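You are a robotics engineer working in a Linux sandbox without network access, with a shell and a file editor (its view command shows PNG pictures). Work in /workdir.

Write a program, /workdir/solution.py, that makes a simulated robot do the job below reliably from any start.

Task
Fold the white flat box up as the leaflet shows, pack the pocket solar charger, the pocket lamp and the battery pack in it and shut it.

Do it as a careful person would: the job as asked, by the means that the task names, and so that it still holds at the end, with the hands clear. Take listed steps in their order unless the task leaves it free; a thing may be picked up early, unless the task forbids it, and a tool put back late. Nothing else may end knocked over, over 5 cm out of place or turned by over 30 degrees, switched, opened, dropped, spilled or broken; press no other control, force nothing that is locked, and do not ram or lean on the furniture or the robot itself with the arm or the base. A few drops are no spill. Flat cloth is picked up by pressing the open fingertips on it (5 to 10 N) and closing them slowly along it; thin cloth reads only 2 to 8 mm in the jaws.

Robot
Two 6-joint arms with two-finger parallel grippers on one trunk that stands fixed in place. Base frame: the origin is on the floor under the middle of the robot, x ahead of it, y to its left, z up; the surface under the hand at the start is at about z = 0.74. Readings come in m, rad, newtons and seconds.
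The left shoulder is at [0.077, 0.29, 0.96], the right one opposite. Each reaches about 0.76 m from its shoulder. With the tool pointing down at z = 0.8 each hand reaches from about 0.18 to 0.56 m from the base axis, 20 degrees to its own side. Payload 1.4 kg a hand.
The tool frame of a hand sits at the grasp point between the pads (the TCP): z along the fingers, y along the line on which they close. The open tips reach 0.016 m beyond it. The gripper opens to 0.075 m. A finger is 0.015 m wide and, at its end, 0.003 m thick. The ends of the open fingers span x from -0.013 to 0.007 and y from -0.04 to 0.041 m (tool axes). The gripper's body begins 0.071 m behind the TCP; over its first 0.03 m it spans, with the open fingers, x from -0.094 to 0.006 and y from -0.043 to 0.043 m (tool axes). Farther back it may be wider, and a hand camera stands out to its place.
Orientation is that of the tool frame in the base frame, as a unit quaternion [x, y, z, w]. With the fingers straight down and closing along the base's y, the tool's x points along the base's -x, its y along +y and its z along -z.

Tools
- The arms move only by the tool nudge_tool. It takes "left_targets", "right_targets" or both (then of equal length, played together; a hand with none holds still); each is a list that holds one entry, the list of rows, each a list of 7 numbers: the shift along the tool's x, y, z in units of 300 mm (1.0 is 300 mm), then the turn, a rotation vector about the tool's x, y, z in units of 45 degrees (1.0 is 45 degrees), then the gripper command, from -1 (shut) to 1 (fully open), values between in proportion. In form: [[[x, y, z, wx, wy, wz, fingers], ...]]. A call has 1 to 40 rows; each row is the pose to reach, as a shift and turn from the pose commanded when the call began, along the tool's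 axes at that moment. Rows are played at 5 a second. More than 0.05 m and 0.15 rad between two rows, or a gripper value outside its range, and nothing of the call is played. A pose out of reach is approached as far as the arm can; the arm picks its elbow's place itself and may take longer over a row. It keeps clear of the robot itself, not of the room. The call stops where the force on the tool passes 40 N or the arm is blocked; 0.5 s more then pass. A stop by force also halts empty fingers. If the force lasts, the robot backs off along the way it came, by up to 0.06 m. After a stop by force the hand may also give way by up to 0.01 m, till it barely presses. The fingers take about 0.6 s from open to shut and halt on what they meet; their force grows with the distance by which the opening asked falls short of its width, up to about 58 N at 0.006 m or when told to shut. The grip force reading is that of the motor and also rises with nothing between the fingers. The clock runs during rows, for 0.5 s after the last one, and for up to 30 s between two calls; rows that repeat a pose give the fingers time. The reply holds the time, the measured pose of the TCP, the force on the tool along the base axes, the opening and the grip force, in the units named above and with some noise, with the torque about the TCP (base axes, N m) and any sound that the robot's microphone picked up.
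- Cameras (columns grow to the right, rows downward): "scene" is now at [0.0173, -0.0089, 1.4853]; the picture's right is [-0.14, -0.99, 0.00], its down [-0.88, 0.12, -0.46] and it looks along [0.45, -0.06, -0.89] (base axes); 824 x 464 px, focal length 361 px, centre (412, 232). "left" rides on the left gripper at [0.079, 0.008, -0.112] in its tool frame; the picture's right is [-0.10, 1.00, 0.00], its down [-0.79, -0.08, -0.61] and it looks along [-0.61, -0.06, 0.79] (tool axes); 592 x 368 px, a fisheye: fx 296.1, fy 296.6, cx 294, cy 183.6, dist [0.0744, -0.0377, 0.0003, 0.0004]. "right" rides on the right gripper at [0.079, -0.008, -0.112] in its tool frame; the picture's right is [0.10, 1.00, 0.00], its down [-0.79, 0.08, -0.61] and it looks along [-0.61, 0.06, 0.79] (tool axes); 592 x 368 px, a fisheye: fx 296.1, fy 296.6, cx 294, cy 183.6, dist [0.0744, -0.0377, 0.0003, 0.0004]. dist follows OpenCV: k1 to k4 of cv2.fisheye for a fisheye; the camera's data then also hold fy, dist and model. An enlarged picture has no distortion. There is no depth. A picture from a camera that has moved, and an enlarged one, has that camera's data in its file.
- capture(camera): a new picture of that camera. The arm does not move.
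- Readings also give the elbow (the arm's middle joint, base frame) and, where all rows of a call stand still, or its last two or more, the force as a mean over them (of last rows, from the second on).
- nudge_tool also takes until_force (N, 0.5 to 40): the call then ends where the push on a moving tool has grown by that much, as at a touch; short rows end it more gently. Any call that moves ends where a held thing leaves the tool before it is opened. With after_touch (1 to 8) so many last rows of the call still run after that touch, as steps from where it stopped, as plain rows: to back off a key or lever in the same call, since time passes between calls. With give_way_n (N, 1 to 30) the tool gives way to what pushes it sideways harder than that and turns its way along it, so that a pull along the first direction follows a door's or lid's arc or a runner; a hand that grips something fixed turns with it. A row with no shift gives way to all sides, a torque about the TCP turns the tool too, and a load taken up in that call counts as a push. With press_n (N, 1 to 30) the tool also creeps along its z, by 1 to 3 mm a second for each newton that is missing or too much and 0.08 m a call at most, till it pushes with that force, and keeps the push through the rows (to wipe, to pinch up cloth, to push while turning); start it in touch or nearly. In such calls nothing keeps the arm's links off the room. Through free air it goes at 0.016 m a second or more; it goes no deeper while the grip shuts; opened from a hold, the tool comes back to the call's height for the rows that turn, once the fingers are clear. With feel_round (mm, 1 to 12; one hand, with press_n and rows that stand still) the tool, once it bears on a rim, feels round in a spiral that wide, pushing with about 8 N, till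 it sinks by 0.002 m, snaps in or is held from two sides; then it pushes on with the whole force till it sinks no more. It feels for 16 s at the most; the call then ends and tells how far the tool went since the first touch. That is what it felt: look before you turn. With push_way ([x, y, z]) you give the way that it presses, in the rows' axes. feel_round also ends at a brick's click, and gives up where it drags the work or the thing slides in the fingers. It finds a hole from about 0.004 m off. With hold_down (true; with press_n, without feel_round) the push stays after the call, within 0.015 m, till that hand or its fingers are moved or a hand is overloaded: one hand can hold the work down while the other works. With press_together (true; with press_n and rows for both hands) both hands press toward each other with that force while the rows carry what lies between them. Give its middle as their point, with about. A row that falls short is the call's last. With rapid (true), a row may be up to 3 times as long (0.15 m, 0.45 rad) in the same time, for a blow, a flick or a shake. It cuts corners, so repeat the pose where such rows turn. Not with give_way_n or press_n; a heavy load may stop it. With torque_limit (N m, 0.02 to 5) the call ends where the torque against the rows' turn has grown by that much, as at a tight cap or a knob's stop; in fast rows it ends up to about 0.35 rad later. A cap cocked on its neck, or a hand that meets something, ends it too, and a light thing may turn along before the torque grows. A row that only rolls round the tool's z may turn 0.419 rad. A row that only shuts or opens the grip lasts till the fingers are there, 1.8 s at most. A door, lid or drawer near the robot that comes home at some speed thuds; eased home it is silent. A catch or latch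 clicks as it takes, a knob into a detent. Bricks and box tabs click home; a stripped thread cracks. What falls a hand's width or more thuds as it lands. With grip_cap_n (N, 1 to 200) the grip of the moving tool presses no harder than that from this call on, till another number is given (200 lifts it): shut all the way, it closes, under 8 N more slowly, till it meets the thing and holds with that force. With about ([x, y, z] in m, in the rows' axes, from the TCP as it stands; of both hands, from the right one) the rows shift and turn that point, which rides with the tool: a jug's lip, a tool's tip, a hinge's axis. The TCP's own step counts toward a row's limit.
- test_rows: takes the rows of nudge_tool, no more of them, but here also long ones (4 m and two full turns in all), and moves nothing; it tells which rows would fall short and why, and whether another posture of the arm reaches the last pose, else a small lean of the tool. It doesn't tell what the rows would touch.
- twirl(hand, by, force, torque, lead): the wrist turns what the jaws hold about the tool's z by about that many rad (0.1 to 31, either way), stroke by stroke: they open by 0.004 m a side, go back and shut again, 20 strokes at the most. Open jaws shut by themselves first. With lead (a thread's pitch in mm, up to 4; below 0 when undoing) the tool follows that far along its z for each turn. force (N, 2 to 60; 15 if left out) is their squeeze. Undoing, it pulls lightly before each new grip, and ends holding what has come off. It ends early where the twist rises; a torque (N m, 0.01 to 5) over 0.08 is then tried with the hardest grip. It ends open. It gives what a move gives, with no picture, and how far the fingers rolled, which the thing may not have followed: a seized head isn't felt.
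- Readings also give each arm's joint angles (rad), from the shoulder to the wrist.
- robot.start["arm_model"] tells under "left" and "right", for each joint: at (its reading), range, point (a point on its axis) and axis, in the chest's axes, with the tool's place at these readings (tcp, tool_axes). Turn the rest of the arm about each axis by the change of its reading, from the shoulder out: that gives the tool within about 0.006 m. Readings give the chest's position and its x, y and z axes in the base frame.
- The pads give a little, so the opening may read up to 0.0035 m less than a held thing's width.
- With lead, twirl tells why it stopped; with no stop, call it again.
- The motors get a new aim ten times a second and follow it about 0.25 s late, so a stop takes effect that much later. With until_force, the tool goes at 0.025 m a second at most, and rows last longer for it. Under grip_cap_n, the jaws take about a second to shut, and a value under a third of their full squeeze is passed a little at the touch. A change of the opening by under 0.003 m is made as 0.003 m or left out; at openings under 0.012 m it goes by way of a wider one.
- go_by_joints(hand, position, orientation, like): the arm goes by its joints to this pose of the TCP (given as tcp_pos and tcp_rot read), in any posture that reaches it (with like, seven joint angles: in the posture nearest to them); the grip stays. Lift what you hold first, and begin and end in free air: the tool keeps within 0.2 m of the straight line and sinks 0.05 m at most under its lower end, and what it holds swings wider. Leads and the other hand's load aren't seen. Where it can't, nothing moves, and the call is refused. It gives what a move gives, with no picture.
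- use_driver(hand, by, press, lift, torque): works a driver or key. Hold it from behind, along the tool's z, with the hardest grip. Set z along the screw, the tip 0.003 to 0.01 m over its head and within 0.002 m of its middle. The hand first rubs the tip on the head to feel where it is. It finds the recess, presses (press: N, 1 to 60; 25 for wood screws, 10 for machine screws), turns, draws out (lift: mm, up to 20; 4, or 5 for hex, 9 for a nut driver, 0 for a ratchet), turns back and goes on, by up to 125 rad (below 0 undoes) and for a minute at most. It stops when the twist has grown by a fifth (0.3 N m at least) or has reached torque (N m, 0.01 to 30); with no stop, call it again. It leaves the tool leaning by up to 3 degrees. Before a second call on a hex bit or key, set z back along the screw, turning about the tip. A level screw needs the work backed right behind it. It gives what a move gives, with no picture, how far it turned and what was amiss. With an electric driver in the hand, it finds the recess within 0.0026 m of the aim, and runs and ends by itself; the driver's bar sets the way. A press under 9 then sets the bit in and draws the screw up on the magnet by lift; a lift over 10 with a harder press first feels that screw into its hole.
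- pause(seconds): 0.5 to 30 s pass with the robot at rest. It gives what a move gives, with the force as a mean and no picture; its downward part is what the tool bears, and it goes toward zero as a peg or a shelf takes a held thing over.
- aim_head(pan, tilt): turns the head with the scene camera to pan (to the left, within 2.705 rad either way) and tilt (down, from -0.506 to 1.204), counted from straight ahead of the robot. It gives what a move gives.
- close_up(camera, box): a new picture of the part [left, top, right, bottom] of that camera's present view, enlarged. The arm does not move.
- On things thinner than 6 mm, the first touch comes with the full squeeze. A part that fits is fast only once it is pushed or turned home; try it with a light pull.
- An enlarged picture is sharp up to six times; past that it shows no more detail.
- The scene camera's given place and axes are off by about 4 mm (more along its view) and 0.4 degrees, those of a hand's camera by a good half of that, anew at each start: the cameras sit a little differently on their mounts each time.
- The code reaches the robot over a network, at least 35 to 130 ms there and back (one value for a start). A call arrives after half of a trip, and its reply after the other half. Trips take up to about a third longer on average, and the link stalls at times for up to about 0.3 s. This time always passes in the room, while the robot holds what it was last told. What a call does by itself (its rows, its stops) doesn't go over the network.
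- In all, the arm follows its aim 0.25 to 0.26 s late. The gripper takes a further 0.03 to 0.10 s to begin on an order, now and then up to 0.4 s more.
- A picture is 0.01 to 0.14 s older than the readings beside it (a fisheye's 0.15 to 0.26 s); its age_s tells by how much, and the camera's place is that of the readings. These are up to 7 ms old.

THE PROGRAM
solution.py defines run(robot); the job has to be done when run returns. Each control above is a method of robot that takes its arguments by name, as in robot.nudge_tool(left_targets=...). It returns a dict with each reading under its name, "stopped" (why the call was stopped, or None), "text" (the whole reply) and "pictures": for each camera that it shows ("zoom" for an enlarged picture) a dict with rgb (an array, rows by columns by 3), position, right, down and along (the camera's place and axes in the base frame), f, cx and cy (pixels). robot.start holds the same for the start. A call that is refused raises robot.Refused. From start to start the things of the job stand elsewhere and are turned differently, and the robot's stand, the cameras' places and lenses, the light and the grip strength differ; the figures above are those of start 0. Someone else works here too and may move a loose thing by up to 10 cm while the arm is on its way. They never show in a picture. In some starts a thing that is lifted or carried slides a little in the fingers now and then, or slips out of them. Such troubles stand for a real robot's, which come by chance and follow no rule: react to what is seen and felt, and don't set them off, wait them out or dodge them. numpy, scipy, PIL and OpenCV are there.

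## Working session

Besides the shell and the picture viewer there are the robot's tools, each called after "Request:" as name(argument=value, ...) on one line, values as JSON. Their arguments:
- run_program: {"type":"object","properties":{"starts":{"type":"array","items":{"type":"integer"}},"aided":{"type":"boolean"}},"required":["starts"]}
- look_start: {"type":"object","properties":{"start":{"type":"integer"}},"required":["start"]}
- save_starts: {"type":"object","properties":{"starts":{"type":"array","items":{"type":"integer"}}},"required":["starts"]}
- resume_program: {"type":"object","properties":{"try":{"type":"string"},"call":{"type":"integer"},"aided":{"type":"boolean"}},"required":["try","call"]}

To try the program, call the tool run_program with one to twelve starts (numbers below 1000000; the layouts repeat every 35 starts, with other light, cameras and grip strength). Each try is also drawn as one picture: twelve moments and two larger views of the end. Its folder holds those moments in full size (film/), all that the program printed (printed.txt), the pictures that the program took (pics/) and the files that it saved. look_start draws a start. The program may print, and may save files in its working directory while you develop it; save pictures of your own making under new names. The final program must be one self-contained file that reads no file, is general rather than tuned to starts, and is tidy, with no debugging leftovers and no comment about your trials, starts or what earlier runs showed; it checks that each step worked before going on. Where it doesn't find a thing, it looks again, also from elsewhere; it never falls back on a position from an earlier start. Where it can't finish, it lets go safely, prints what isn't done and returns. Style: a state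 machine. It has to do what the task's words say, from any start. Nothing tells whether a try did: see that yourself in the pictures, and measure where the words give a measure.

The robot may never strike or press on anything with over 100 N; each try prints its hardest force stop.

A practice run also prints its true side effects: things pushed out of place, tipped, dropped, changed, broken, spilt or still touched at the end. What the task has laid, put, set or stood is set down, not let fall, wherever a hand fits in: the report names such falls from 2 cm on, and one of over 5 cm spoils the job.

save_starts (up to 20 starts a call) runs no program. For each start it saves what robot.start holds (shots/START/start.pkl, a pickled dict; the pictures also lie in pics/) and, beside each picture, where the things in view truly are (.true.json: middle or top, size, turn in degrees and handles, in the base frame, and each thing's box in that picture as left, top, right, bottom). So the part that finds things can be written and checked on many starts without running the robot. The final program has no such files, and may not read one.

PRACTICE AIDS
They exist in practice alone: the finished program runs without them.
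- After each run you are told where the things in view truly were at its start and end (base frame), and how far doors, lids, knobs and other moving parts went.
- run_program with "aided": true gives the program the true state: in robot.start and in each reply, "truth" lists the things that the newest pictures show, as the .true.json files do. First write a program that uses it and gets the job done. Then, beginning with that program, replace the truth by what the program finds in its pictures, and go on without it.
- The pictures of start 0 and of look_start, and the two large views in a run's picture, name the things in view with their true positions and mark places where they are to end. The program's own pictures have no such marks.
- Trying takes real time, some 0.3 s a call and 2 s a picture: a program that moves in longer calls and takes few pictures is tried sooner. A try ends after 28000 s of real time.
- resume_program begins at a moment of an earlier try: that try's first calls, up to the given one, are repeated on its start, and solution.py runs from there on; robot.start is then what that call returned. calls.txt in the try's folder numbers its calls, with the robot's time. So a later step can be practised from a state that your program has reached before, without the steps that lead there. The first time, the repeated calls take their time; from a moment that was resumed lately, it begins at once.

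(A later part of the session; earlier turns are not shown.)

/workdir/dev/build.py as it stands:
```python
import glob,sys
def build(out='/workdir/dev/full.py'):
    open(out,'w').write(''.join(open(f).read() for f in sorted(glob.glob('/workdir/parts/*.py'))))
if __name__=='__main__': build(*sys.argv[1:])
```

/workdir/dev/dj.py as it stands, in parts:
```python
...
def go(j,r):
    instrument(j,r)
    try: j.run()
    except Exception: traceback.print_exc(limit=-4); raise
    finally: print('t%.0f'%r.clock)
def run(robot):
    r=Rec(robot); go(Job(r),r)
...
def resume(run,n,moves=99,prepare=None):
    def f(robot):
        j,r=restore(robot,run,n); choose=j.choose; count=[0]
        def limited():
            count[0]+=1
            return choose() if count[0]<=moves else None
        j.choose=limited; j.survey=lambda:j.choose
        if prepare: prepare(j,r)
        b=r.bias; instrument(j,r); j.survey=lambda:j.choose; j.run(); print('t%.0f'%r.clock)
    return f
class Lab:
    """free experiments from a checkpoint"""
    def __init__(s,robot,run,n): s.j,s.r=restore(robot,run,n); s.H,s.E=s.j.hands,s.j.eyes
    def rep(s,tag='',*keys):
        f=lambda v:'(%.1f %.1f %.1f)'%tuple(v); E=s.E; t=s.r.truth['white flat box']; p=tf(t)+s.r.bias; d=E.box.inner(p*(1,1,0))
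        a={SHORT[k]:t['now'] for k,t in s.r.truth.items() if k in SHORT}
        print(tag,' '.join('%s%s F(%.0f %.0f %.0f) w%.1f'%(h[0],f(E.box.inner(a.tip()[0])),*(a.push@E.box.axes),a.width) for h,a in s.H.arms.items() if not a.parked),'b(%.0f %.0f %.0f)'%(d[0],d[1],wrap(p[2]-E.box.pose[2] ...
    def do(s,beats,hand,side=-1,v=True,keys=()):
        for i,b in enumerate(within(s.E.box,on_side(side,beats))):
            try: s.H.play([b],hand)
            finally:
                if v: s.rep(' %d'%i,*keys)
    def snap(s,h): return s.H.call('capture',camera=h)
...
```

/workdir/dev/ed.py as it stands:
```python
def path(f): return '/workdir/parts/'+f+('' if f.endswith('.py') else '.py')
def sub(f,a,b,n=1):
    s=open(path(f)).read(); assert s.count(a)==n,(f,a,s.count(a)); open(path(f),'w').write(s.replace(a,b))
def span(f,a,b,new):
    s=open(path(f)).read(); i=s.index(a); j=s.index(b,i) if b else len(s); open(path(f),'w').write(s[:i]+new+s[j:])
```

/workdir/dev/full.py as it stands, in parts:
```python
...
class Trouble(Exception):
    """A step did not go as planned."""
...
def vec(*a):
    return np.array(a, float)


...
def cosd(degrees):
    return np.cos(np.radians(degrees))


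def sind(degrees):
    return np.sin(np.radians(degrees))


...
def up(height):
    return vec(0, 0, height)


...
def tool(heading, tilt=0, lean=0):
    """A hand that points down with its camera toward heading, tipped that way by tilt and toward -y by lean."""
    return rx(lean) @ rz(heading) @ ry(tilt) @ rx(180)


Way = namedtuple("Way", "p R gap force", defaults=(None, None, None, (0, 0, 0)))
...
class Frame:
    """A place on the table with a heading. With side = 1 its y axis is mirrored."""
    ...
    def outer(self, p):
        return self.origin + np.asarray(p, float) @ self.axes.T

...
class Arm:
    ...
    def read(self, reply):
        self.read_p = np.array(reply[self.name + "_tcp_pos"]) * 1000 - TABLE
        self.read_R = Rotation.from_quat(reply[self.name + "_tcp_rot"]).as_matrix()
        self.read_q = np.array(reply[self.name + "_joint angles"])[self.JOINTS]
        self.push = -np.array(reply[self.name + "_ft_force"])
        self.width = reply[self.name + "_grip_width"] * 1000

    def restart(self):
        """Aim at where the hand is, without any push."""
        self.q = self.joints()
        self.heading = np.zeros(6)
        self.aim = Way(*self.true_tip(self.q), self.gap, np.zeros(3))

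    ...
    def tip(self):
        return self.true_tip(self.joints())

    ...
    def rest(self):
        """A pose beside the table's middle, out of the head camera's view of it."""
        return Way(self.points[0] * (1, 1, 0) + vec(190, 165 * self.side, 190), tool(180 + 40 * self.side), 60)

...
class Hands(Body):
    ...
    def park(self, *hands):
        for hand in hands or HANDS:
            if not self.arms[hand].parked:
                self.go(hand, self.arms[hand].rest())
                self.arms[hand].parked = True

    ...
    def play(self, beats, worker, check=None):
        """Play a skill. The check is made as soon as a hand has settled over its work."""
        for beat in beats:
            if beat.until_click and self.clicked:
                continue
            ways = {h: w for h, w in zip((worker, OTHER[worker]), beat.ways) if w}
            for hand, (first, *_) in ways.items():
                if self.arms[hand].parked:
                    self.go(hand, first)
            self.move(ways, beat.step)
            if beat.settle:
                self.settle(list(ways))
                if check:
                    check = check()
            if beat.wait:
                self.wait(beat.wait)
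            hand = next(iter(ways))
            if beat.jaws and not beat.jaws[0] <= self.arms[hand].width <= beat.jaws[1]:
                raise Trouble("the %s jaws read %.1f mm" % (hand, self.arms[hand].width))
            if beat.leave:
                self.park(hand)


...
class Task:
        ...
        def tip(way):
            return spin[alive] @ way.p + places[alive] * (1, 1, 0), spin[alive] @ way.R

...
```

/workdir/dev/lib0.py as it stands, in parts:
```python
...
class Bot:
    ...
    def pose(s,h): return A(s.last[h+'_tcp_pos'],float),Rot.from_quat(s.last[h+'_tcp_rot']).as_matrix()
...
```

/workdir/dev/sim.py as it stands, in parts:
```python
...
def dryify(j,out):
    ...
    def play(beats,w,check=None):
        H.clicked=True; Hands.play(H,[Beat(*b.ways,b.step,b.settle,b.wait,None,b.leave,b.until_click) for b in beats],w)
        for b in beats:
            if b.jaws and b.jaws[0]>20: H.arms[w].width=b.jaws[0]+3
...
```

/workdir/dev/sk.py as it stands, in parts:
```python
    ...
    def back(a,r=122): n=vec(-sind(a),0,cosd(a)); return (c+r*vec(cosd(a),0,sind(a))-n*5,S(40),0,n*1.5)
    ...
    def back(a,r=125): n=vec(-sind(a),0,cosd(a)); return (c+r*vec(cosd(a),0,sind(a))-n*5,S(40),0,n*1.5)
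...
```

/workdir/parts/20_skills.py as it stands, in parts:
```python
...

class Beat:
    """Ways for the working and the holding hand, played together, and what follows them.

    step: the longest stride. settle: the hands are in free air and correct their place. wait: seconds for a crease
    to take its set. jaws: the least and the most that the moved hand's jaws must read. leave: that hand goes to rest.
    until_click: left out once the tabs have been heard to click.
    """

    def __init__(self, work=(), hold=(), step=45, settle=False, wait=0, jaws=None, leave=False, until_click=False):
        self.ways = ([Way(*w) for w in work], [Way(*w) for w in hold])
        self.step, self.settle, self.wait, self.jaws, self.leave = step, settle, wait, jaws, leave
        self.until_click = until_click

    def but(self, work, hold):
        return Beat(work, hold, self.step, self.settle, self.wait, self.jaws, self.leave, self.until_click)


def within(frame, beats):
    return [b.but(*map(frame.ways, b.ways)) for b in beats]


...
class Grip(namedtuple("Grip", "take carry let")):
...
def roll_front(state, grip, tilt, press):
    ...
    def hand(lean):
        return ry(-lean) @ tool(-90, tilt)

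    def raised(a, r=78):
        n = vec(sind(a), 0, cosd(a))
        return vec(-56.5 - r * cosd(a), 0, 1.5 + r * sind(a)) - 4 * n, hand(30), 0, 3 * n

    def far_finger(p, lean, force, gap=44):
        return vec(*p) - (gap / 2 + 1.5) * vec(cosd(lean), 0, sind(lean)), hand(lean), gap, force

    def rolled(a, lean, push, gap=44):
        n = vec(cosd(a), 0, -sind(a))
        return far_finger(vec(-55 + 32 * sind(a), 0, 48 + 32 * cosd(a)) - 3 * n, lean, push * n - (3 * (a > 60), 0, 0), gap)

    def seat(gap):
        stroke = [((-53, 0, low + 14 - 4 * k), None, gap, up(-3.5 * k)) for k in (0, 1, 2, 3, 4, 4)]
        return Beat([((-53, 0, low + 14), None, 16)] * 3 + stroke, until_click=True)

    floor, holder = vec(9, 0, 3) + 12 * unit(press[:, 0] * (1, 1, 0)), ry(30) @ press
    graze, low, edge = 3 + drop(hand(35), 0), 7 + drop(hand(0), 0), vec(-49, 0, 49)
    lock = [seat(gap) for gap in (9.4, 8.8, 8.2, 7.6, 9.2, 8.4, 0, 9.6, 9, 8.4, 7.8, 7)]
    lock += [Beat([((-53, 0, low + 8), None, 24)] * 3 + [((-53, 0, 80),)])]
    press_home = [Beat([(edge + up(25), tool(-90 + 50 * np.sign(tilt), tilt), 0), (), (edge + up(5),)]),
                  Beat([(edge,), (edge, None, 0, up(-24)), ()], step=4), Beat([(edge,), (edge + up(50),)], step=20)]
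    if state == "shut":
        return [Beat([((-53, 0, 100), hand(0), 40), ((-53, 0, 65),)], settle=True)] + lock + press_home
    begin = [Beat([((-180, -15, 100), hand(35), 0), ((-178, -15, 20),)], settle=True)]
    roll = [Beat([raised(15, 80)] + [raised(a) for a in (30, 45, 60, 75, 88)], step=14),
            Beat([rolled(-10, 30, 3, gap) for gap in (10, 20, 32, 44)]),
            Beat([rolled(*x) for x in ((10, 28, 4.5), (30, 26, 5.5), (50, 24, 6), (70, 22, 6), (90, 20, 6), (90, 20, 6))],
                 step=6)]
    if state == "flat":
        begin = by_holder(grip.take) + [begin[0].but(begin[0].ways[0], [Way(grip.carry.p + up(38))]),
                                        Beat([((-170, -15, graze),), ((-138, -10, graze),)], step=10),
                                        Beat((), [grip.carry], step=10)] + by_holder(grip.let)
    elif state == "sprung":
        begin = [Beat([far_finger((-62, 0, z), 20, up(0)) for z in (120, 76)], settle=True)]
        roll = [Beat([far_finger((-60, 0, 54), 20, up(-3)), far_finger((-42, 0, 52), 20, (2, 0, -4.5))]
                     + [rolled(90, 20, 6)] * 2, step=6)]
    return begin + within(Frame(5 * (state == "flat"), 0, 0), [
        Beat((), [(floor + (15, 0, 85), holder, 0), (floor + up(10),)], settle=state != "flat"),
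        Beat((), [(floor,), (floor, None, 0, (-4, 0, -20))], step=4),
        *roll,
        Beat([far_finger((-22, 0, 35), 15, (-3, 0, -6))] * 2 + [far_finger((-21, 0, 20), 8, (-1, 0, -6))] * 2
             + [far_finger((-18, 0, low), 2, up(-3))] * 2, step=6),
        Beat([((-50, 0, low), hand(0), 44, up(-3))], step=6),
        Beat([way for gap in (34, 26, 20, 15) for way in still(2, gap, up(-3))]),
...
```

View /workdir/runs/131_start144/film.png

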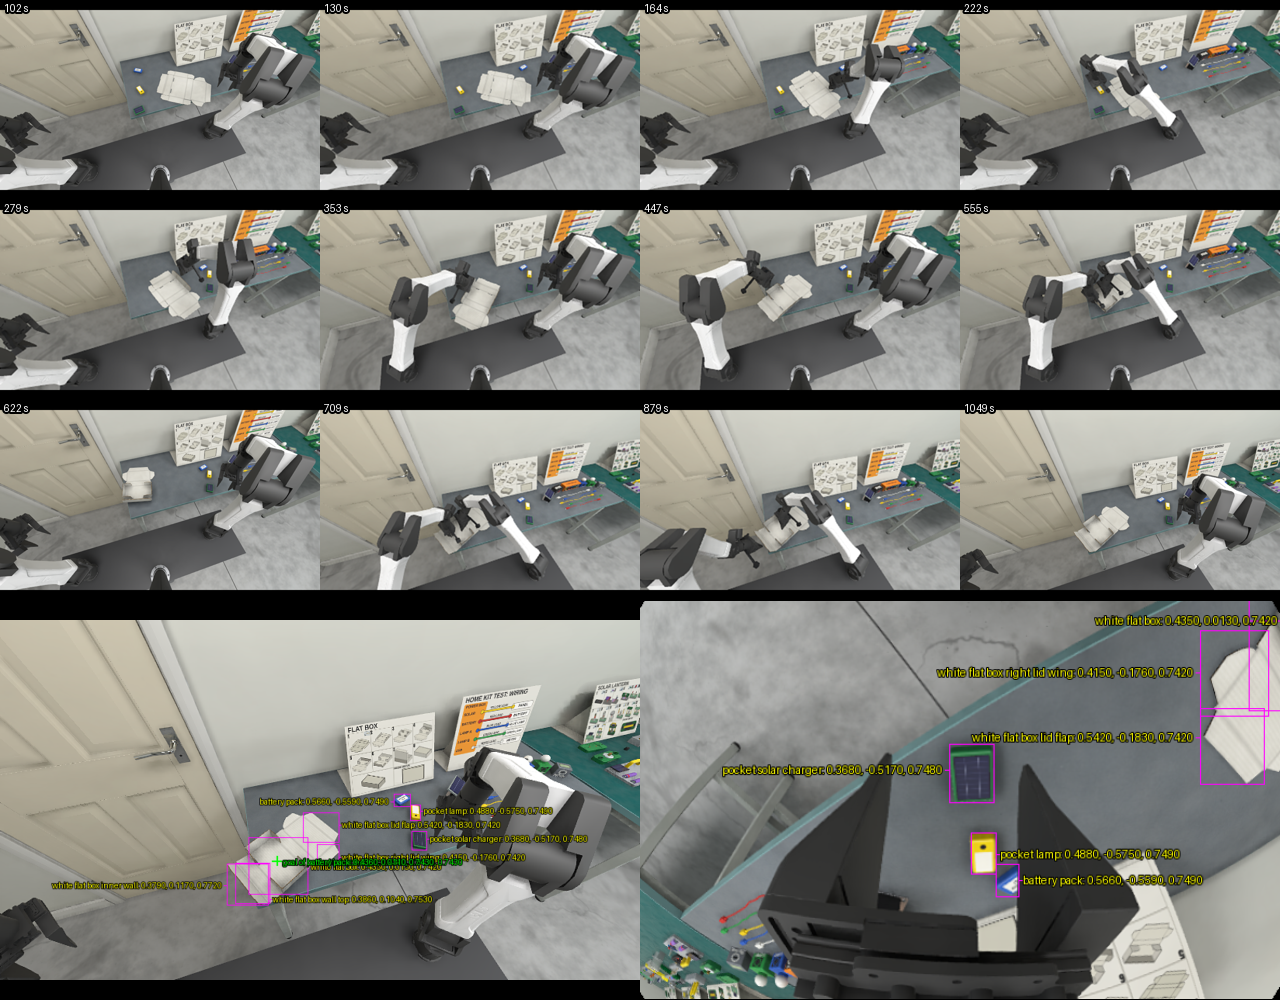

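```bash
cd /workdir/dev; cat > t0.py <<'EOF'
from ed import *
span('20_skills','class Beat:','def within','''class Beat:
    """Ways for the working and the holding hand, played together, and what follows them.

    step: the longest stride. settle: the hands are in free air and correct their place. wait: seconds for a crease
    to take its set. jaws: the least and the most that the moved hand's jaws must read. near: how close to its aim
    that hand must end, which it only does if the card pushes back. leave: that hand goes to rest.
    clicked: the beat is only played if the tabs have (True) or have not (False) been heard to click.
    """

    def __init__(self, work=(), hold=(), step=45, settle=False, wait=0, jaws=None, near=np.inf, leave=False, clicked=None):
        self.ways = ([Way(*w) for w in work], [Way(*w) for w in hold])
        self.step, self.settle, self.wait, self.jaws, self.near = step, settle, wait, jaws, near
        self.leave, self.clicked = leave, clicked

    def but(self, work, hold):
        return Beat(work, hold, self.step, self.settle, self.wait, self.jaws, self.near, self.leave, self.clicked)


''')
span('20_skills','    def raised(a, r=78):','    def seat(gap):','''    def far_finger(p, lean, force, gap=44):
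        return vec(*p) - (gap / 2 + 1.5) * vec(cosd(lean), 0, sind(lean)), hand(lean), gap, force

    def raised(a, r, gap=0):
        n = vec(sind(a), 0, cosd(a))
        return far_finger(vec(-56.5 - r * cosd(a), 0, 1.5 + r * sind(a)) - 2.5 * n, 30, 210 / r * n, gap)

    def rolled(a, r, push):
        n = vec(cosd(a), 0, -sind(a))
        return far_finger(vec(-55 + r * sind(a), 0, 48 + r * cosd(a)) - 3 * n, 29 - a / 10, push * n - (3 * (a > 60), 0, 0))

''')
sub('20_skills','+ stroke, until_click=True)','+ stroke, clicked=False)')
span('20_skills','    press_home = [','    if state == "shut":','''    press_home = [Beat([(edge + up(25), tool(-90 + 50 * np.sign(tilt), tilt), 0), (), (edge + up(5),)], clicked=True),
                  Beat([(edge,), (edge, None, 0, up(-24)), ()], step=4, clicked=True),
                  Beat([(edge,), (edge + up(50),)], step=20, clicked=True)]
''')
span('20_skills','    roll = [Beat([raised(15, 80)]','    if state == "flat":','''    roll = [Beat([raised(15, 80), raised(30, 74), raised(45, 69), raised(60, 66)], step=14),
            Beat([raised(62, 66, gap) for gap in (10, 20, 32, 44)]),
            Beat([raised(75, 66, 44), raised(86, 68, 44), rolled(10, 24, 5)], step=8),
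            Beat([rolled(30, 27, 6), rolled(50, 30, 6), rolled(70, 32, 6)] + [rolled(90, 32, 6)] * 2, step=6, near=24)]
''')
sub('20_skills','+ [rolled(90, 20, 6)] * 2, step=6)]','+ [rolled(90, 32, 6)] * 2, step=6, near=24)]')
sub('25_play','if beat.until_click and self.clicked:','if beat.clicked not in (None, self.clicked):')
span('25_play','            hand = next(iter(ways))',None,'''            arm = self.arms[next(iter(ways))]
            if beat.jaws and not beat.jaws[0] <= arm.width <= beat.jaws[1]:
                raise Trouble("the %s jaws read %.1f mm" % (arm.name, arm.width))
            if np.linalg.norm(arm.tip()[0] - arm.aim.p) > beat.near:
                raise Trouble("the %s hand has slipped off the card" % arm.name)
            if beat.leave:
                self.park(arm.name)
''')
EOF
python3 t0.py; cd ..; python3 dev/build.py; cd dev; python3 - <<'EOF'
s=open('sim.py').read()
s=s.replace("b.wait,None,b.leave,b.until_click)","b.wait,None,np.inf,b.leave,b.clicked)")
open('sim.py','w').write(s)
s=open('dj.py').read()
s=s.replace("class Lab:","""def jolt(du=0,dv=0,dyaw=0,**arms):
    \"\"\"perturb the believed box pose, and the arms' believed tips (box axes)\"\"\"
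    def prepare(j,r):
        b=j.eyes.box
        for h,d in arms.items(): a=j.hands.arms[h]; a.errors[6:9]-=b.axes@vec(*d); a.restart()
        j.eyes.box=Frame(*b.outer((du,dv,0))[:2],b.pose[2]+dyaw)
    return prepare
class Lab:""")
s=s.replace("    finally: print('t%.0f'%r.clock)\ndef run","    finally: print('t%.0f'%r.clock)\ndef run")
s=s.replace("j.survey=lambda:j.choose; j.run(); print('t%.0f'%r.clock)","j.survey=lambda:j.choose; j.run(); print('t%.0f'%r.clock); robot.aim_head(pan=2.5,tilt=0)")
open('dj.py','w').write(s)
EOF
cd ..; cat > solution.py <<'EOF'
import sys; sys.path.insert(0,'/workdir/dev')
from dj import *
run=resume('131_start144',262,1)
EOF
python3 -c "import solution"; cd dev;  OMP_NUM_THREADS=1 python3 sim.py 4 7 | cut -c1-200
```

```text
4 ok 729s cpu27 Sr53:b(580,-540) Hr(454,-233,-151) ls11 Hr(434,-233,149) rs6 Hr(394,-213,-51) re5 Sr30:l(360,-500) Hr(494,-53,69) le7 li7 lw12 f18 Hr(414,-133,-71) rw9 sc20 l20 bp20 l4
7 ok 662s cpu27 Hr(454,-88,177) rs10 ls17 Hr(434,-88,-153) re16 Hr(394,-168,117) le8 li7 rw16 Hr(394,-148,67) lw14 Sl42:l(300,-280) f20 sc20 l20 bp18 l16
```

Request:
resume_program(try="131_start144", call=262, aided=true)

```text
start 144: the program ran to its end; ended at 604 s after 41 calls; force stops 0; side effects: none; picture: runs/132_start144/film.png
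truly, at the start (base frame, m): white flat box middle [0.452, -0.299, 0.741], turned 149.0 degrees; pocket solar charger middle [0.345, 0.033, 0.748], turned -172.0 degrees; white flat box inside top [0.451, -0.301, 0.743], turned 149.0 degrees; pocket lamp middle [0.5, -0.009, 0.749], turned -72.0 degrees; battery pack middle [0.69, -0.032, 0.749], turned 150.0 degrees; white flat box right side middle [0.35, -0.239, 0.741], turned to 0.0 degrees (shut 90.0, open 0.0); white flat box right back ear middle [0.31, -0.306, 0.741], turned to 0.0 degrees (shut 90.0, open 0.0); white flat box right front ear middle [0.391, -0.168, 0.741], turned to -0.0 degrees (shut 90.0, open 0.0); white flat box right lid wing middle [0.28, -0.378, 0.741], turned to 0.0 degrees (shut 90.0, open 0.0); white flat box back wall middle [0.412, -0.368, 0.741], turned to -0.0 degrees (shut 90.0, open 0.0); white flat box front wall middle [0.493, -0.231, 0.741], turned to -0.0 degrees (shut 90.0, open 0.0); white flat box lid middle [0.374, -0.431, 0.741], turned to -0.0 degrees (shut 90.0, open 0.0); white flat box wall top middle [0.506, -0.209, 0.741], turned to -0.0 degrees (shut 90.0, open 0.0); white flat box inner wall middle [0.519, -0.187, 0.741], turned to -0.0 degrees (shut 90.0, open 0.0); white flat box lid flap middle [0.338, -0.491, 0.741], turned to 0.0 degrees (shut 90.0, open 0.0); white flat box left side middle [0.555, -0.36, 0.741], turned to 0.0 degrees (shut 90.0, open 0.0)
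truly, at the end (base frame, m): white flat box middle [0.438, -0.002, 0.742], turned -153.0 degrees; pocket solar charger middle [0.368, -0.517, 0.748], turned 61.0 degrees; white flat box inside top [0.439, -0.003, 0.743], turned -153.0 degrees; pocket lamp middle [0.488, -0.575, 0.749], turned -119.0 degrees; battery pack middle [0.566, -0.559, 0.749], turned 17.0 degrees; white flat box right lid wing middle [0.411, -0.189, 0.742], turned to 0.3 degrees (shut 90.0, open 0.0); white flat box lid flap middle [0.537, -0.201, 0.742], turned to 0.8 degrees (shut 90.0, open 0.0); white flat box right back ear middle [0.396, -0.083, 0.767], turned to 87.2 degrees (shut 90.0, open 0.0)
truly, parts that move: white flat box right side turns from 90 (shut) to 0 (open) degrees: 0 at the start, 0 to 141.8 on the way, 89.8 at the end; white flat box right back ear turns from 90 (shut) to 0 (open) degrees: 0 at the start, -15.3 to 151.6 on the way, 87.2 at the end; white flat box right front ear turns from 90 (shut) to 0 (open) degrees: -0 at the start, -15.3 to 151.4 on the way, 89.5 at the end; white flat box right lid wing turns from 90 (shut) to 0 (open) degrees: 0 at the start, 0 to 0.3 on the way, 0.3 at the end; white flat box back wall turns from 90 (shut) to 0 (open) degrees: -0 at the start, -1.5 to 4.4 on the way, -0.1 at the end; white flat box front wall turns from 90 (shut) to 0 (open) degrees: -0 at the start, -0.1 to 91.2 on the way, 88.7 at the end; white flat box lid turns from 90 (shut) to 0 (open) degrees: -0 at the start, -0.3 to 2.8 on the way, 0.5 at the end; white flat box wall top turns from 90 (shut) to 0 (open) degrees: -0 at the start, -0 to 73.7 on the way, 6 at the end
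li/l4 [fw48/89 wt24/6 iw54/136] Not done: roll the front wall over and lock it; bend up the right wing; bend up the left wing; bend up the flap; pack the solar charger; pack the lamp; pack the battery pack; shut the lid.
t600
```

```bash
cd /workdir; cat runs/132_start144/trace.txt | cut -c1-175 | sed -n '9,40p'; ls runs/132_start144/pics | tail -4
```

```text
  6 #276 l(-143 -11 1) F(0 -0 1) w0.0 r(15 -8 13) F(0 -3 1) w0.0  box(6 -2 0|2)
  7 #277 l(-143 -11 1) F(2 1 1) w0.0 r(15 -11 -3) F(-3 -1 -19) w0.0 fw 5 box(6 -2 0|0)
  8 #278 l(-98 -7 55) F(5 2 -1) w0.0 r(15 -11 -3) F(-3 -1 -19) w0.0 fw 26 wt 44 iw 12 box(6 -2 0|0)
  9 #279 l(-94 -1 58) F(1 -0 -1) w43.9 r(15 -11 -3) F(-3 -1 -19) w0.0 fw 56 wt 33 iw 7 box(6 -2 0|0)
  10 #280 l(-54 2 72) F(3 1 0) w43.9 r(15 -11 -3) F(-3 -1 -20) w0.0 fw 82 box(6 -2 0|0)
  11 #281 l(-48 2 46) F(-1 -0 -7) w44.4 r(15 -11 -3) F(-4 -2 -18) w0.0 rfe 99 fw 91 wt 56 iw 13 lfe 99 box(6 -2 0|0)
  12 #282 l(-31 0 5) F(1 1 -1) w44.4 r(15 -11 -3) F(-4 -1 -20) w0.0 rs 88 rfe 89 fw 84 wt 74 iw 50 ls 88 lfe 89 box(6 -2 0|0)
  13 #283 l(-33 2 6) F(-1 -1 -0) w44.4 r(15 -11 -3) F(-4 -2 -20) w0.0  box(6 -2 0|0)
  14 #284 l(-37 3 4) F(-5 -0 2) w33.8 r(14 -11 -3) F(-3 -3 -19) w0.0 wt 9 iw 124 box(6 -2 0|0)
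  15 #285 l(-47 1 -1) F(-2 -0 -15) w30.1 r(6 -12 -3) F(-1 -2 -17) w0.0 fw 88 wt 7 iw 132 box(-3 -4 0|0)
  16 #286 l(-48 1 -1) F(-3 1 -13) w29.9 r(6 -12 -3) F(-1 -2 -17) w0.0  box(-4 -4 1|0)
  17 #287 l(-48 1 -1) F(-3 0 -11) w29.7 r(6 -12 -3) F(-0 -2 -17) w0.0  box(-4 -4 1|0)
  18 #288 l(-48 1 -1) F(-1 0 -11) w29.7 r(6 -13 -3) F(-0 -1 -17) w0.0  box(-4 -4 1|0)
  19 #289 l(-48 0 -1) F(-1 1 -12) w29.7 r(6 -13 -3) F(-1 -2 -17) w0.0  box(-4 -4 1|0)
  20 #290 l(-49 1 -2) F(0 3 -13) w29.4 r(6 -13 -3) F(-2 -2 -17) w0.0  box(-4 -4 1|0)
  21 #291 l(-49 0 -1) F(0 1 -12) w29.4 r(6 -13 -3) F(-1 -2 -18) w0.0 iw 134 box(-4 -4 1|0)
  22 #292 l(-49 0 -1) F(-1 1 -11) w29.4 r(5 -13 -3) F(-1 -1 -16) w0.0  box(-4 -4 1|0)
  23 #293 l(-49 0 -1) F(-3 1 -14) w29.2 r(5 -13 -3) F(-1 -1 -18) w0.0  box(-4 -4 1|0)
  24 #294 l(-49 0 -1) F(-3 -0 -12) w29.2 r(5 -13 -3) F(-0 -1 -17) w0.0  box(-4 -4 1|0)
  25 #295 l(-49 0 -1) F(-4 0 -12) w29.2 r(5 -13 -3) F(-1 -2 -17) w0.0  box(-5 -3 1|0)
  26 #296 l(-49 0 -1) F(-2 0 -13) w29.2 r(5 -13 -3) F(-0 -1 -18) w0.0  box(-6 -4 1|0)
  27 #297 l(-73 -5 19) F(-5 -2 20) w29.0 r(-16 -17 6) F(2 -1 -20) w0.0 bw 4 lid 3 box(-31 -9 1|7)
  28 #299 l(-56 -0 65) F(-0 1 2) w28.5 bw -0 lid 0 box(-13 -4 0|3)
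  agree #301 0.97
  seen #302 [433.   -6.5 -64. ] fw48/89 wt24/6 iw54/136 
351_zoom.json
351_zoom.png
352_zoom.json
352_zoom.png
```

```bash
cd /workdir; wc -l parts/*.py; cat parts/20_skills.py
```

```text
   370 parts/10_base.py
    80 parts/15_box.py
   310 parts/20_skills.py
   110 parts/25_play.py
   202 parts/28_view.py
    74 parts/29_room.py
   310 parts/30_plan.py
   306 parts/40_see.py
   312 parts/50_job.py
  2074 total


# ---------------------------------------------------------------------------------------------------- the skills
# A skill is a list of beats in the frame of the box. One hand works and the other may hold.

class Beat:
    """Ways for the working and the holding hand, played together, and what follows them.

    step: the longest stride. settle: the hands are in free air and correct their place. wait: seconds for a crease
    to take its set. jaws: the least and the most that the moved hand's jaws must read. near: how close to its aim
    that hand must end, which it only does if the card pushes back. leave: that hand goes to rest.
    clicked: the beat is only played if the tabs have (True) or have not (False) been heard to click.
    """

    def __init__(self, work=(), hold=(), step=45, settle=False, wait=0, jaws=None, near=np.inf, leave=False, clicked=None):
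        self.ways = ([Way(*w) for w in work], [Way(*w) for w in hold])
        self.step, self.settle, self.wait, self.jaws, self.near = step, settle, wait, jaws, near
        self.leave, self.clicked = leave, clicked

    def but(self, work, hold):
        return Beat(work, hold, self.step, self.settle, self.wait, self.jaws, self.near, self.leave, self.clicked)


def within(frame, beats):
    return [b.but(*map(frame.ways, b.ways)) for b in beats]


def on_side(side, beats):
    """Skills are written for the box's right side (-1) and mirrored for its left (1)."""
    return within(Frame(0, 0, 0, side), beats)


def by_holder(beats):
    return [b.but(*b.ways[::-1]) for b in beats]


def still(rows, gap=None, force=(0, 0, 0)):
    return [(None, None, gap, force)] * rows


def drop(R, gap):
    """How far the lowest corner of the fingers lies under their middle."""
    return -min(R[2] @ (x, y, 0) for x in (-13, 7) for y in (-gap / 2 - 3, gap / 2 + 3))


def set_of(bent):
    """The angle that a crease springs back to."""
    return 0.62 * (bent - 12)


CARD, DOUBLE_WALL, EAR = (1.0, 4.5), (8.1, 12.5), (36.8, 41)
LIGHTLY = 7.4


class Grip(namedtuple("Grip", "take carry let")):
    """The beats that take hold of something, the pose that carries it, and the beats that let it go."""

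    def slant(self):
        return round(np.degrees(np.arccos(min(-self.carry.R[2, 2], 1))))


def grip_on_side(side, grip):
    return Grip(on_side(side, grip.take), Frame(0, 0, 0, side).ways([grip.carry])[0], on_side(side, grip.let))


def ear_grip(R):
    """One fingertip pushes against the edge of the flat back ear, which puts the other just over the slit beside it."""
    def outer_finger(v, z, lean, force=(0, 0, 0)):
        return vec(74, v, z + drop(R, 0)) + rx(lean) @ vec(0, 20, 0), rx(lean) @ R, 40, force

    p = vec(74, -119.8, drop(R, 0))
    take = [Beat([outer_finger(-147, 90, 8), outer_finger(-147, 12, 8)], settle=True),
            Beat([outer_finger(-147, 2, 8), outer_finger(-147, 0, 8, up(-3))], step=4),
            Beat([outer_finger(-131, 0, 8, (0, 1.8, -2.5))], step=3),
            Beat([outer_finger(-130, 0, 4, (0, 1.8, -4)), outer_finger(-129, 0, 1.5, (0, 1.8, -7))]
                 + [outer_finger(-129, 0, -1, (0, 1.5, -10))] * 3 + still(3, 35.5, up(-8)), jaws=EAR)]
    return Grip(take, Way(p + up(1), R, 35.5, up(-1)), [Beat([(p, None, 42), (), (), (p + up(90),)])])


def wall_grip(u, v, R, jaws):
    """A pinch on an upright wall of the tray."""
    p, shut = vec(u, v, 27), LIGHTLY * (jaws == DOUBLE_WALL)
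    take = [Beat([(p + up(70), R, 36), (p + up(32),)], settle=True), Beat([(p,)] + still(4, shut), step=16, jaws=jaws)]
    return Grip(take, Way(p + up(1.5), R, shut), [Beat([(p,), ()] + still(3, 36) + [(p + up(70),)])])


def ear_grips(sides):
    return [grip_on_side(side, ear_grip(tool(heading, tilt)))
            for side in sides for heading in (0, 180) for tilt in (12, 28)]


def side_grips(sides):
    return [grip_on_side(side, wall_grip(0, -97, tool(heading, tilt), CARD))
            for side in sides for heading in (0, 180) for tilt in (5, 28)]


def front_grips():
    return [wall_grip(-53, v, tool(heading, tilt), DOUBLE_WALL)
            for v in (-60, 60) for heading in (-90, 90) for tilt in (5, 28)]


def pinch_fold(start, top, heading, tilt):
    """Bend a pinched panel, whose crease is the x axis and which lies toward -y when flat, and let it go."""
    def at(angle, gap=0, push=2):
        return (0, -16 * cosd(angle), 1.5 + 16 * sind(angle)), tool(heading, tilt, 90 - angle), gap, up(-push)

    def arc(a, b):
        return np.linspace(a, b, int(abs(b - a) / 15) + 2)[1:]

    rest = set_of(top) + 2
    return [Beat([at(a) for a in arc(start, top)], wait=2.5),
            Beat([at(a, 0, 1) for a in arc(top, rest)] + [at(rest, 0, 0), at(rest, 30, 0), ()]
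                 + [((0, -60 * cosd(rest), 60 * sind(rest)),), ((0, -60 * cosd(rest), 100),)])]


def fold_side(heading, tilt, holder, prise):
    """Prise a side up by its back ear and then, with the floor held down, push it far enough over to stand."""
    floor, crease, R = vec(-30, 55, 3), vec(0, -96.5, 1.5), tool(heading, tilt, 35)
    grip, low = ear_grip(tool(heading, tilt)), 5 + drop(R, 0)

    def rolled(a, gap=grip.carry.gap, back=0):
        return crease + rx(-a) @ (grip.carry.p - crease + up(back - 1)), rx(-a) @ grip.carry.R, gap, up(-1)

    def pushed(a, push):
        n = vec(0, sind(a), cosd(a))
        return crease + 33 * vec(0, -cosd(a), sind(a)) - 4.5 * n, R, 0, push * n

    holder = ry(tilt * cosd(heading)) @ rx(-22) @ tool(holder)
    beats = [Beat((), [(floor + (0, 30, 95), holder, 0), (floor + up(12),)], settle=True),
             Beat((), [(floor,), (floor, None, 0, (0, -2, -12))], step=4)]
    if prise:
        beats = (grip.take + [Beat([rolled(a) for a in (0, 13, 26, 39, 52)], wait=1.5), Beat([rolled(36), rolled(22)])]
                 + beats + [Beat([rolled(22, 42)] * 3 + [rolled(22, 42, 55)])])
    return beats + [
        Beat([((0, -160, 85), tool(heading, tilt, 15), 0), ((0, -160, low), R)], settle=True),
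        Beat([((0, -131, low),)] + [pushed(a, 3) for a in range(30, 140, 15)] + [pushed(150, p) for p in (7, 11, 14)],
             step=12, wait=4.5),
        Beat([pushed(a, 0) for a in (145, 120, 90)] + [((0, -125, 40),), ((0, -125, 95), tool(heading, tilt, 15))],
             [(floor,), (floor,), (floor + (0, 30, 95),)], step=25)]


def fold_ears(grip, angles, tilt):
    """With the other side held, take each ear by its faces and turn it round its crease. End -1 is the front."""
    beats = by_holder(grip.take + [Beat([(*grip.carry[:3], up(-5))])])
    for end, start in angles.items():
        def at(a, gap, z=27):
            along = vec(end * cosd(a), sind(a), 0)
            return vec(end * 53.2, -97, z) + 36 * along, tool(90 + end * (90 + a), tilt), gap

        beats += [Beat([at(start, 40, 90), at(start, 40, 58)], settle=True),
                  Beat([at(start, 40)] + still(4, 0), step=16, jaws=CARD),
                  Beat([at(a, 0) for a in np.linspace(start, 152, 14)[1:]], wait=4),
                  Beat([at(a, 0) for a in (136, 120, 105, 90)] + [at(90, 24)] * 3 + [at(90, 24, 90)])]
    return beats + by_holder(grip.let)


def roll_front(state, grip, tilt, press):
    """Raise the front wall, roll its top and the inner wall over the ears and squeeze the tabs up to their slots."""
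    def hand(lean):
        return ry(-lean) @ tool(-90, tilt)

    def far_finger(p, lean, force, gap=44):
        return vec(*p) - (gap / 2 + 1.5) * vec(cosd(lean), 0, sind(lean)), hand(lean), gap, force

    def raised(a, r, gap=0):
        n = vec(sind(a), 0, cosd(a))
        return far_finger(vec(-56.5 - r * cosd(a), 0, 1.5 + r * sind(a)) - 2.5 * n, 30, 210 / r * n, gap)

    def rolled(a, r, push):
        n = vec(cosd(a), 0, -sind(a))
        return far_finger(vec(-55 + r * sind(a), 0, 48 + r * cosd(a)) - 3 * n, 29 - a / 10, push * n - (3 * (a > 60), 0, 0))

    def seat(gap):
        stroke = [((-53, 0, low + 14 - 4 * k), None, gap, up(-3.5 * k)) for k in (0, 1, 2, 3, 4, 4)]
        return Beat([((-53, 0, low + 14), None, 16)] * 3 + stroke, clicked=False)

    floor, holder = vec(9, 0, 3) + 12 * unit(press[:, 0] * (1, 1, 0)), ry(30) @ press
    graze, low, edge = 3 + drop(hand(35), 0), 7 + drop(hand(0), 0), vec(-49, 0, 49)
    lock = [seat(gap) for gap in (9.4, 8.8, 8.2, 7.6, 9.2, 8.4, 0, 9.6, 9, 8.4, 7.8, 7)]
    lock += [Beat([((-53, 0, low + 8), None, 24)] * 3 + [((-53, 0, 80),)])]
    press_home = [Beat([(edge + up(25), tool(-90 + 50 * np.sign(tilt), tilt), 0), (), (edge + up(5),)], clicked=True),
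                  Beat([(edge,), (edge, None, 0, up(-24)), ()], step=4, clicked=True),
                  Beat([(edge,), (edge + up(50),)], step=20, clicked=True)]
    if state == "shut":
        return [Beat([((-53, 0, 100), hand(0), 40), ((-53, 0, 65),)], settle=True)] + lock + press_home
    begin = [Beat([((-180, -15, 100), hand(35), 0), ((-178, -15, 20),)], settle=True)]
    roll = [Beat([raised(15, 80), raised(30, 74), raised(45, 69), raised(60, 66)], step=14),
            Beat([raised(62, 66, gap) for gap in (10, 20, 32, 44)]),
            Beat([raised(75, 66, 44), raised(86, 68, 44), rolled(10, 24, 5)], step=8),
            Beat([rolled(30, 27, 6), rolled(50, 30, 6), rolled(70, 32, 6)] + [rolled(90, 32, 6)] * 2, step=6, near=24)]
    if state == "flat":
        begin = by_holder(grip.take) + [begin[0].but(begin[0].ways[0], [Way(grip.carry.p + up(38))]),
                                        Beat([((-170, -15, graze),), ((-138, -10, graze),)], step=10),
                                        Beat((), [grip.carry], step=10)] + by_holder(grip.let)
    elif state == "sprung":
        begin = [Beat([far_finger((-62, 0, z), 20, up(0)) for z in (120, 76)], settle=True)]
        roll = [Beat([far_finger((-60, 0, 54), 20, up(-3)), far_finger((-42, 0, 52), 20, (2, 0, -4.5))]
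                     + [rolled(90, 32, 6)] * 2, step=6, near=24)]
    return begin + within(Frame(5 * (state == "flat"), 0, 0), [
        Beat((), [(floor + (15, 0, 85), holder, 0), (floor + up(10),)], settle=state != "flat"),
        Beat((), [(floor,), (floor, None, 0, (-4, 0, -20))], step=4),
        *roll,
        Beat([far_finger((-22, 0, 35), 15, (-3, 0, -6))] * 2 + [far_finger((-21, 0, 20), 8, (-1, 0, -6))] * 2
             + [far_finger((-18, 0, low), 2, up(-3))] * 2, step=6),
        Beat([((-50, 0, low), hand(0), 44, up(-3))], step=6),
        Beat([way for gap in (34, 26, 20, 15) for way in still(2, gap, up(-3))]),
        *lock, Beat((), [(floor,), (floor + (20, 0, 90),)], leave=True), *press_home])


def fold_edge(grip, crease, top, heading, tilt):
    """One hand lifts the tray, so that the other gets a wing or the flap between its jaws and can bend it."""
    R = tool(heading, tilt, 42)
    low = 4.5 + drop(R, 54)
    beats = [Beat([((0, -62, 95), tool(heading, tilt, 20), 54), ((0, -58, low), R)], settle=True),
             Beat([((0, -12, low),)], step=12),
             Beat([(None, None, gap) for gap in (40, 28, 16, 0, 0)], jaws=(1, 16)),
             Beat([((0, -16 * sind(42), 1.5 + 16 * cosd(42)),)], step=8)]
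    reach, slide, close, lower = within(crease, beats)
    return (by_holder(grip.take)
            + [reach.but(reach.ways[0], [(grip.carry.p + up(27),)]), slide, close,
               lower.but(lower.ways[0], [(grip.carry.p - up(2),)]), Beat((), grip.let[0].ways[0], leave=True)]
            + within(crease, pinch_fold(48, top, heading, tilt)))


def on_lid(a, r, v, depth):
    """A point r from the lid's crease and depth under the lid, with the back wall up and the lid bent by a."""
    return vec(56.5, v, 46.5) + r * vec(-sind(a), 0, cosd(a)) + depth * into_lid(a)


def into_lid(a):
    return vec(-cosd(a), 0, -sind(a))


def down_lid(a):
    return vec(sind(a), 0, -cosd(a))


def astride(a, v, push, squeeze=0, bear=0, gap=62, roll=18):
    """One finger on the lid at v, the other down beside its right wing. Bearing on the crease keeps the tray put."""
    R = turn(np.radians(roll) * down_lid(a)) @ tool(0, 55 - 0.6 * a)
    return on_lid(a, 68, v, -3) + R[:, 1] * gap / 2, R, gap, push * into_lid(a) + bear * down_lid(a) + (0, squeeze, 0)


def shut_lid(state, flap, tilt, front_tilt, plate_lean):
    """Raise the back wall and the lid, squeeze the wings in between the sides, tuck the flap in and press."""
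    back_crease, front = vec(56.5, 0, 1.5), ry(-48) @ tool(-90, front_tilt)
    wall, holder = vec(-15, 96.5, 35), tool(180, 54)

    def behind(lean):
        return ry(lean) @ tool(-90, tilt)

    def by_flap(a, gap, out=0):
        p = vec(148.1, 0, 0) + (17 + out) * vec(cosd(flap), 0, sind(flap))
        return back_crease + ry(-a) @ p, behind(90 - flap - a), gap, ry(-a) @ up(1.5 * (a > 0))

    def under_lid(a):
        n = vec(-sind(a), 0, cosd(a))
        return back_crease + (110 * cosd(a), -50, 110 * sind(a)) - 5 * n, behind(40), 0, 1.5 * n

    def plate(a, v, squeeze=0):
        R = turn(-np.radians(np.interp(v, (95, 118), (14, 2))) * down_lid(a)) @ tool(180, plate_lean)
        return on_lid(a, 64, v, 16), R, 0, squeeze * ((0, -1, 0) + 0.5 * down_lid(a))

    def tuck(a, bend, push, r=24, clear=3):
        out = a + 90 + bend
        n = vec(-sind(out), 0, cosd(out))
        return on_lid(a, 103, 25, 0) + r * vec(cosd(out), 0, sind(out)) - clear * n, front, 0, push * n

    away = -holder[:, 2]
    over_wall = [(wall + 30 * away + up(50), holder, 30), (wall + 30 * away,)]
    hold_wall = Beat((), [(wall,)] + still(4, 0) + still(2, 0, up(-9)), step=12, jaws=CARD)
    behind_lid = (on_lid(12, 66, -50, -3), behind(40), 0, 2 * into_lid(12))
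    if state == "open":
        beats = [
            Beat([(by_flap(0, 36, 45)[0] + up(40), behind(90 - flap), 36), by_flap(0, 36, 34)], over_wall, settle=True),
            hold_wall,
            Beat([by_flap(0, 36)] + [by_flap(0, 0)] * 4, jaws=CARD),
            Beat([by_flap(a, 0) for a in (12, 24, 36, 50)], step=30, wait=1.5),
            Beat([by_flap(36, 0), by_flap(26, 0)] + [by_flap(26, 36)] * 3 + [by_flap(26, 36, 45)]
                 + [((250, -50, 140), behind(30), 0), ((250, -50, 14), behind(40)), ((180, -50, 14),)], step=35),
            Beat([under_lid(a) for a in (15, 30, 45, 60, 75, 90)] + [behind_lid], step=20)]
    elif state == "half raised":
        beats = [Beat([((250, -50, 140), behind(30), 0), ((250, -50, 14), behind(40))], over_wall, settle=True), hold_wall,
                 Beat([((180, -50, 14),)] + [under_lid(a) for a in (15, 30, 45, 60, 75, 90)] + [behind_lid], step=20)]
    else:
        beats = [Beat([((120, -50, 200), behind(40), 0), ((120, -50, 105),)], over_wall, settle=True), hold_wall,
                 Beat([behind_lid], step=20)]
    beats += [
        Beat([astride(24, -52, 2, gap=gap, roll=-6) for gap in (0, 20, 40, 62)], step=20),
        Beat([astride(30, -52, 2.5, 0, 1)], wait=3),
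        Beat([astride(26, -52, 1.5, 0, 1)],
             [(wall,)] + still(3, 24) + [(wall + 30 * away,), ((-50, 118, 76), plate(26, 118)[1])]),
        Beat((), [((-50, 124, 80), None, 0)] * 2),
        Beat((), [plate(26, 120)], step=20, settle=True),
        Beat([astride(26, -40, 1.5, 2, 1)] + [astride(28, -30, 2, 4.2, 2)] * 2,
             [plate(26, 107, 2)] + [plate(28, 96, 4.2)] * 2, step=6),
        *[Beat([astride(a, -29, 3, 5, 2)], [plate(a, 95, 5)], step=4) for a in (36, 45, 54, 62)],
        Beat([astride(62, -40, 3.5), astride(62, -52, 3.5)], [plate(62, 107), plate(62, 118)], step=10),
        Beat((), [((-55, 120, 110),), ((-110, 25, 110), front), tuck(59, 72, 0, clear=20)])]
    if state == "wings in":
        p, R, gap, _ = astride(48, -52, 0)
        beats = [Beat([(p + up(60), R, gap), (p + up(12),)], [((-110, 25, 130), front, 0)], settle=True),
                 Beat([astride(55, -52, 2), astride(62, -52, 3.5)], step=8), Beat((), [tuck(59, 65, 0, clear=20)])]
    return beats + [
        Beat([astride(61, -52, 4, 0, -1)], [tuck(59, *x) for x in ((80, 0), (95, 1.5), (110, 2.5), (118, 3), (118, 3))],
             step=4),
        *[Beat([astride(a, -52, 5.5, 0, -2)], [tuck(a - 2, 115, 3, r)], step=4) for a, r in ((68, 24), (73, 24), (79, 20))],
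        Beat((), [((-80, 25, 64),), ((-100, 25, 120),)], leave=True),
        Beat([astride(85, -52, 5), astride(90, -52, 8), astride(90, -52, 10)], step=6, wait=1),
        Beat([astride(90, -52, 0), ((0, -85, 120),)], step=20)]
```

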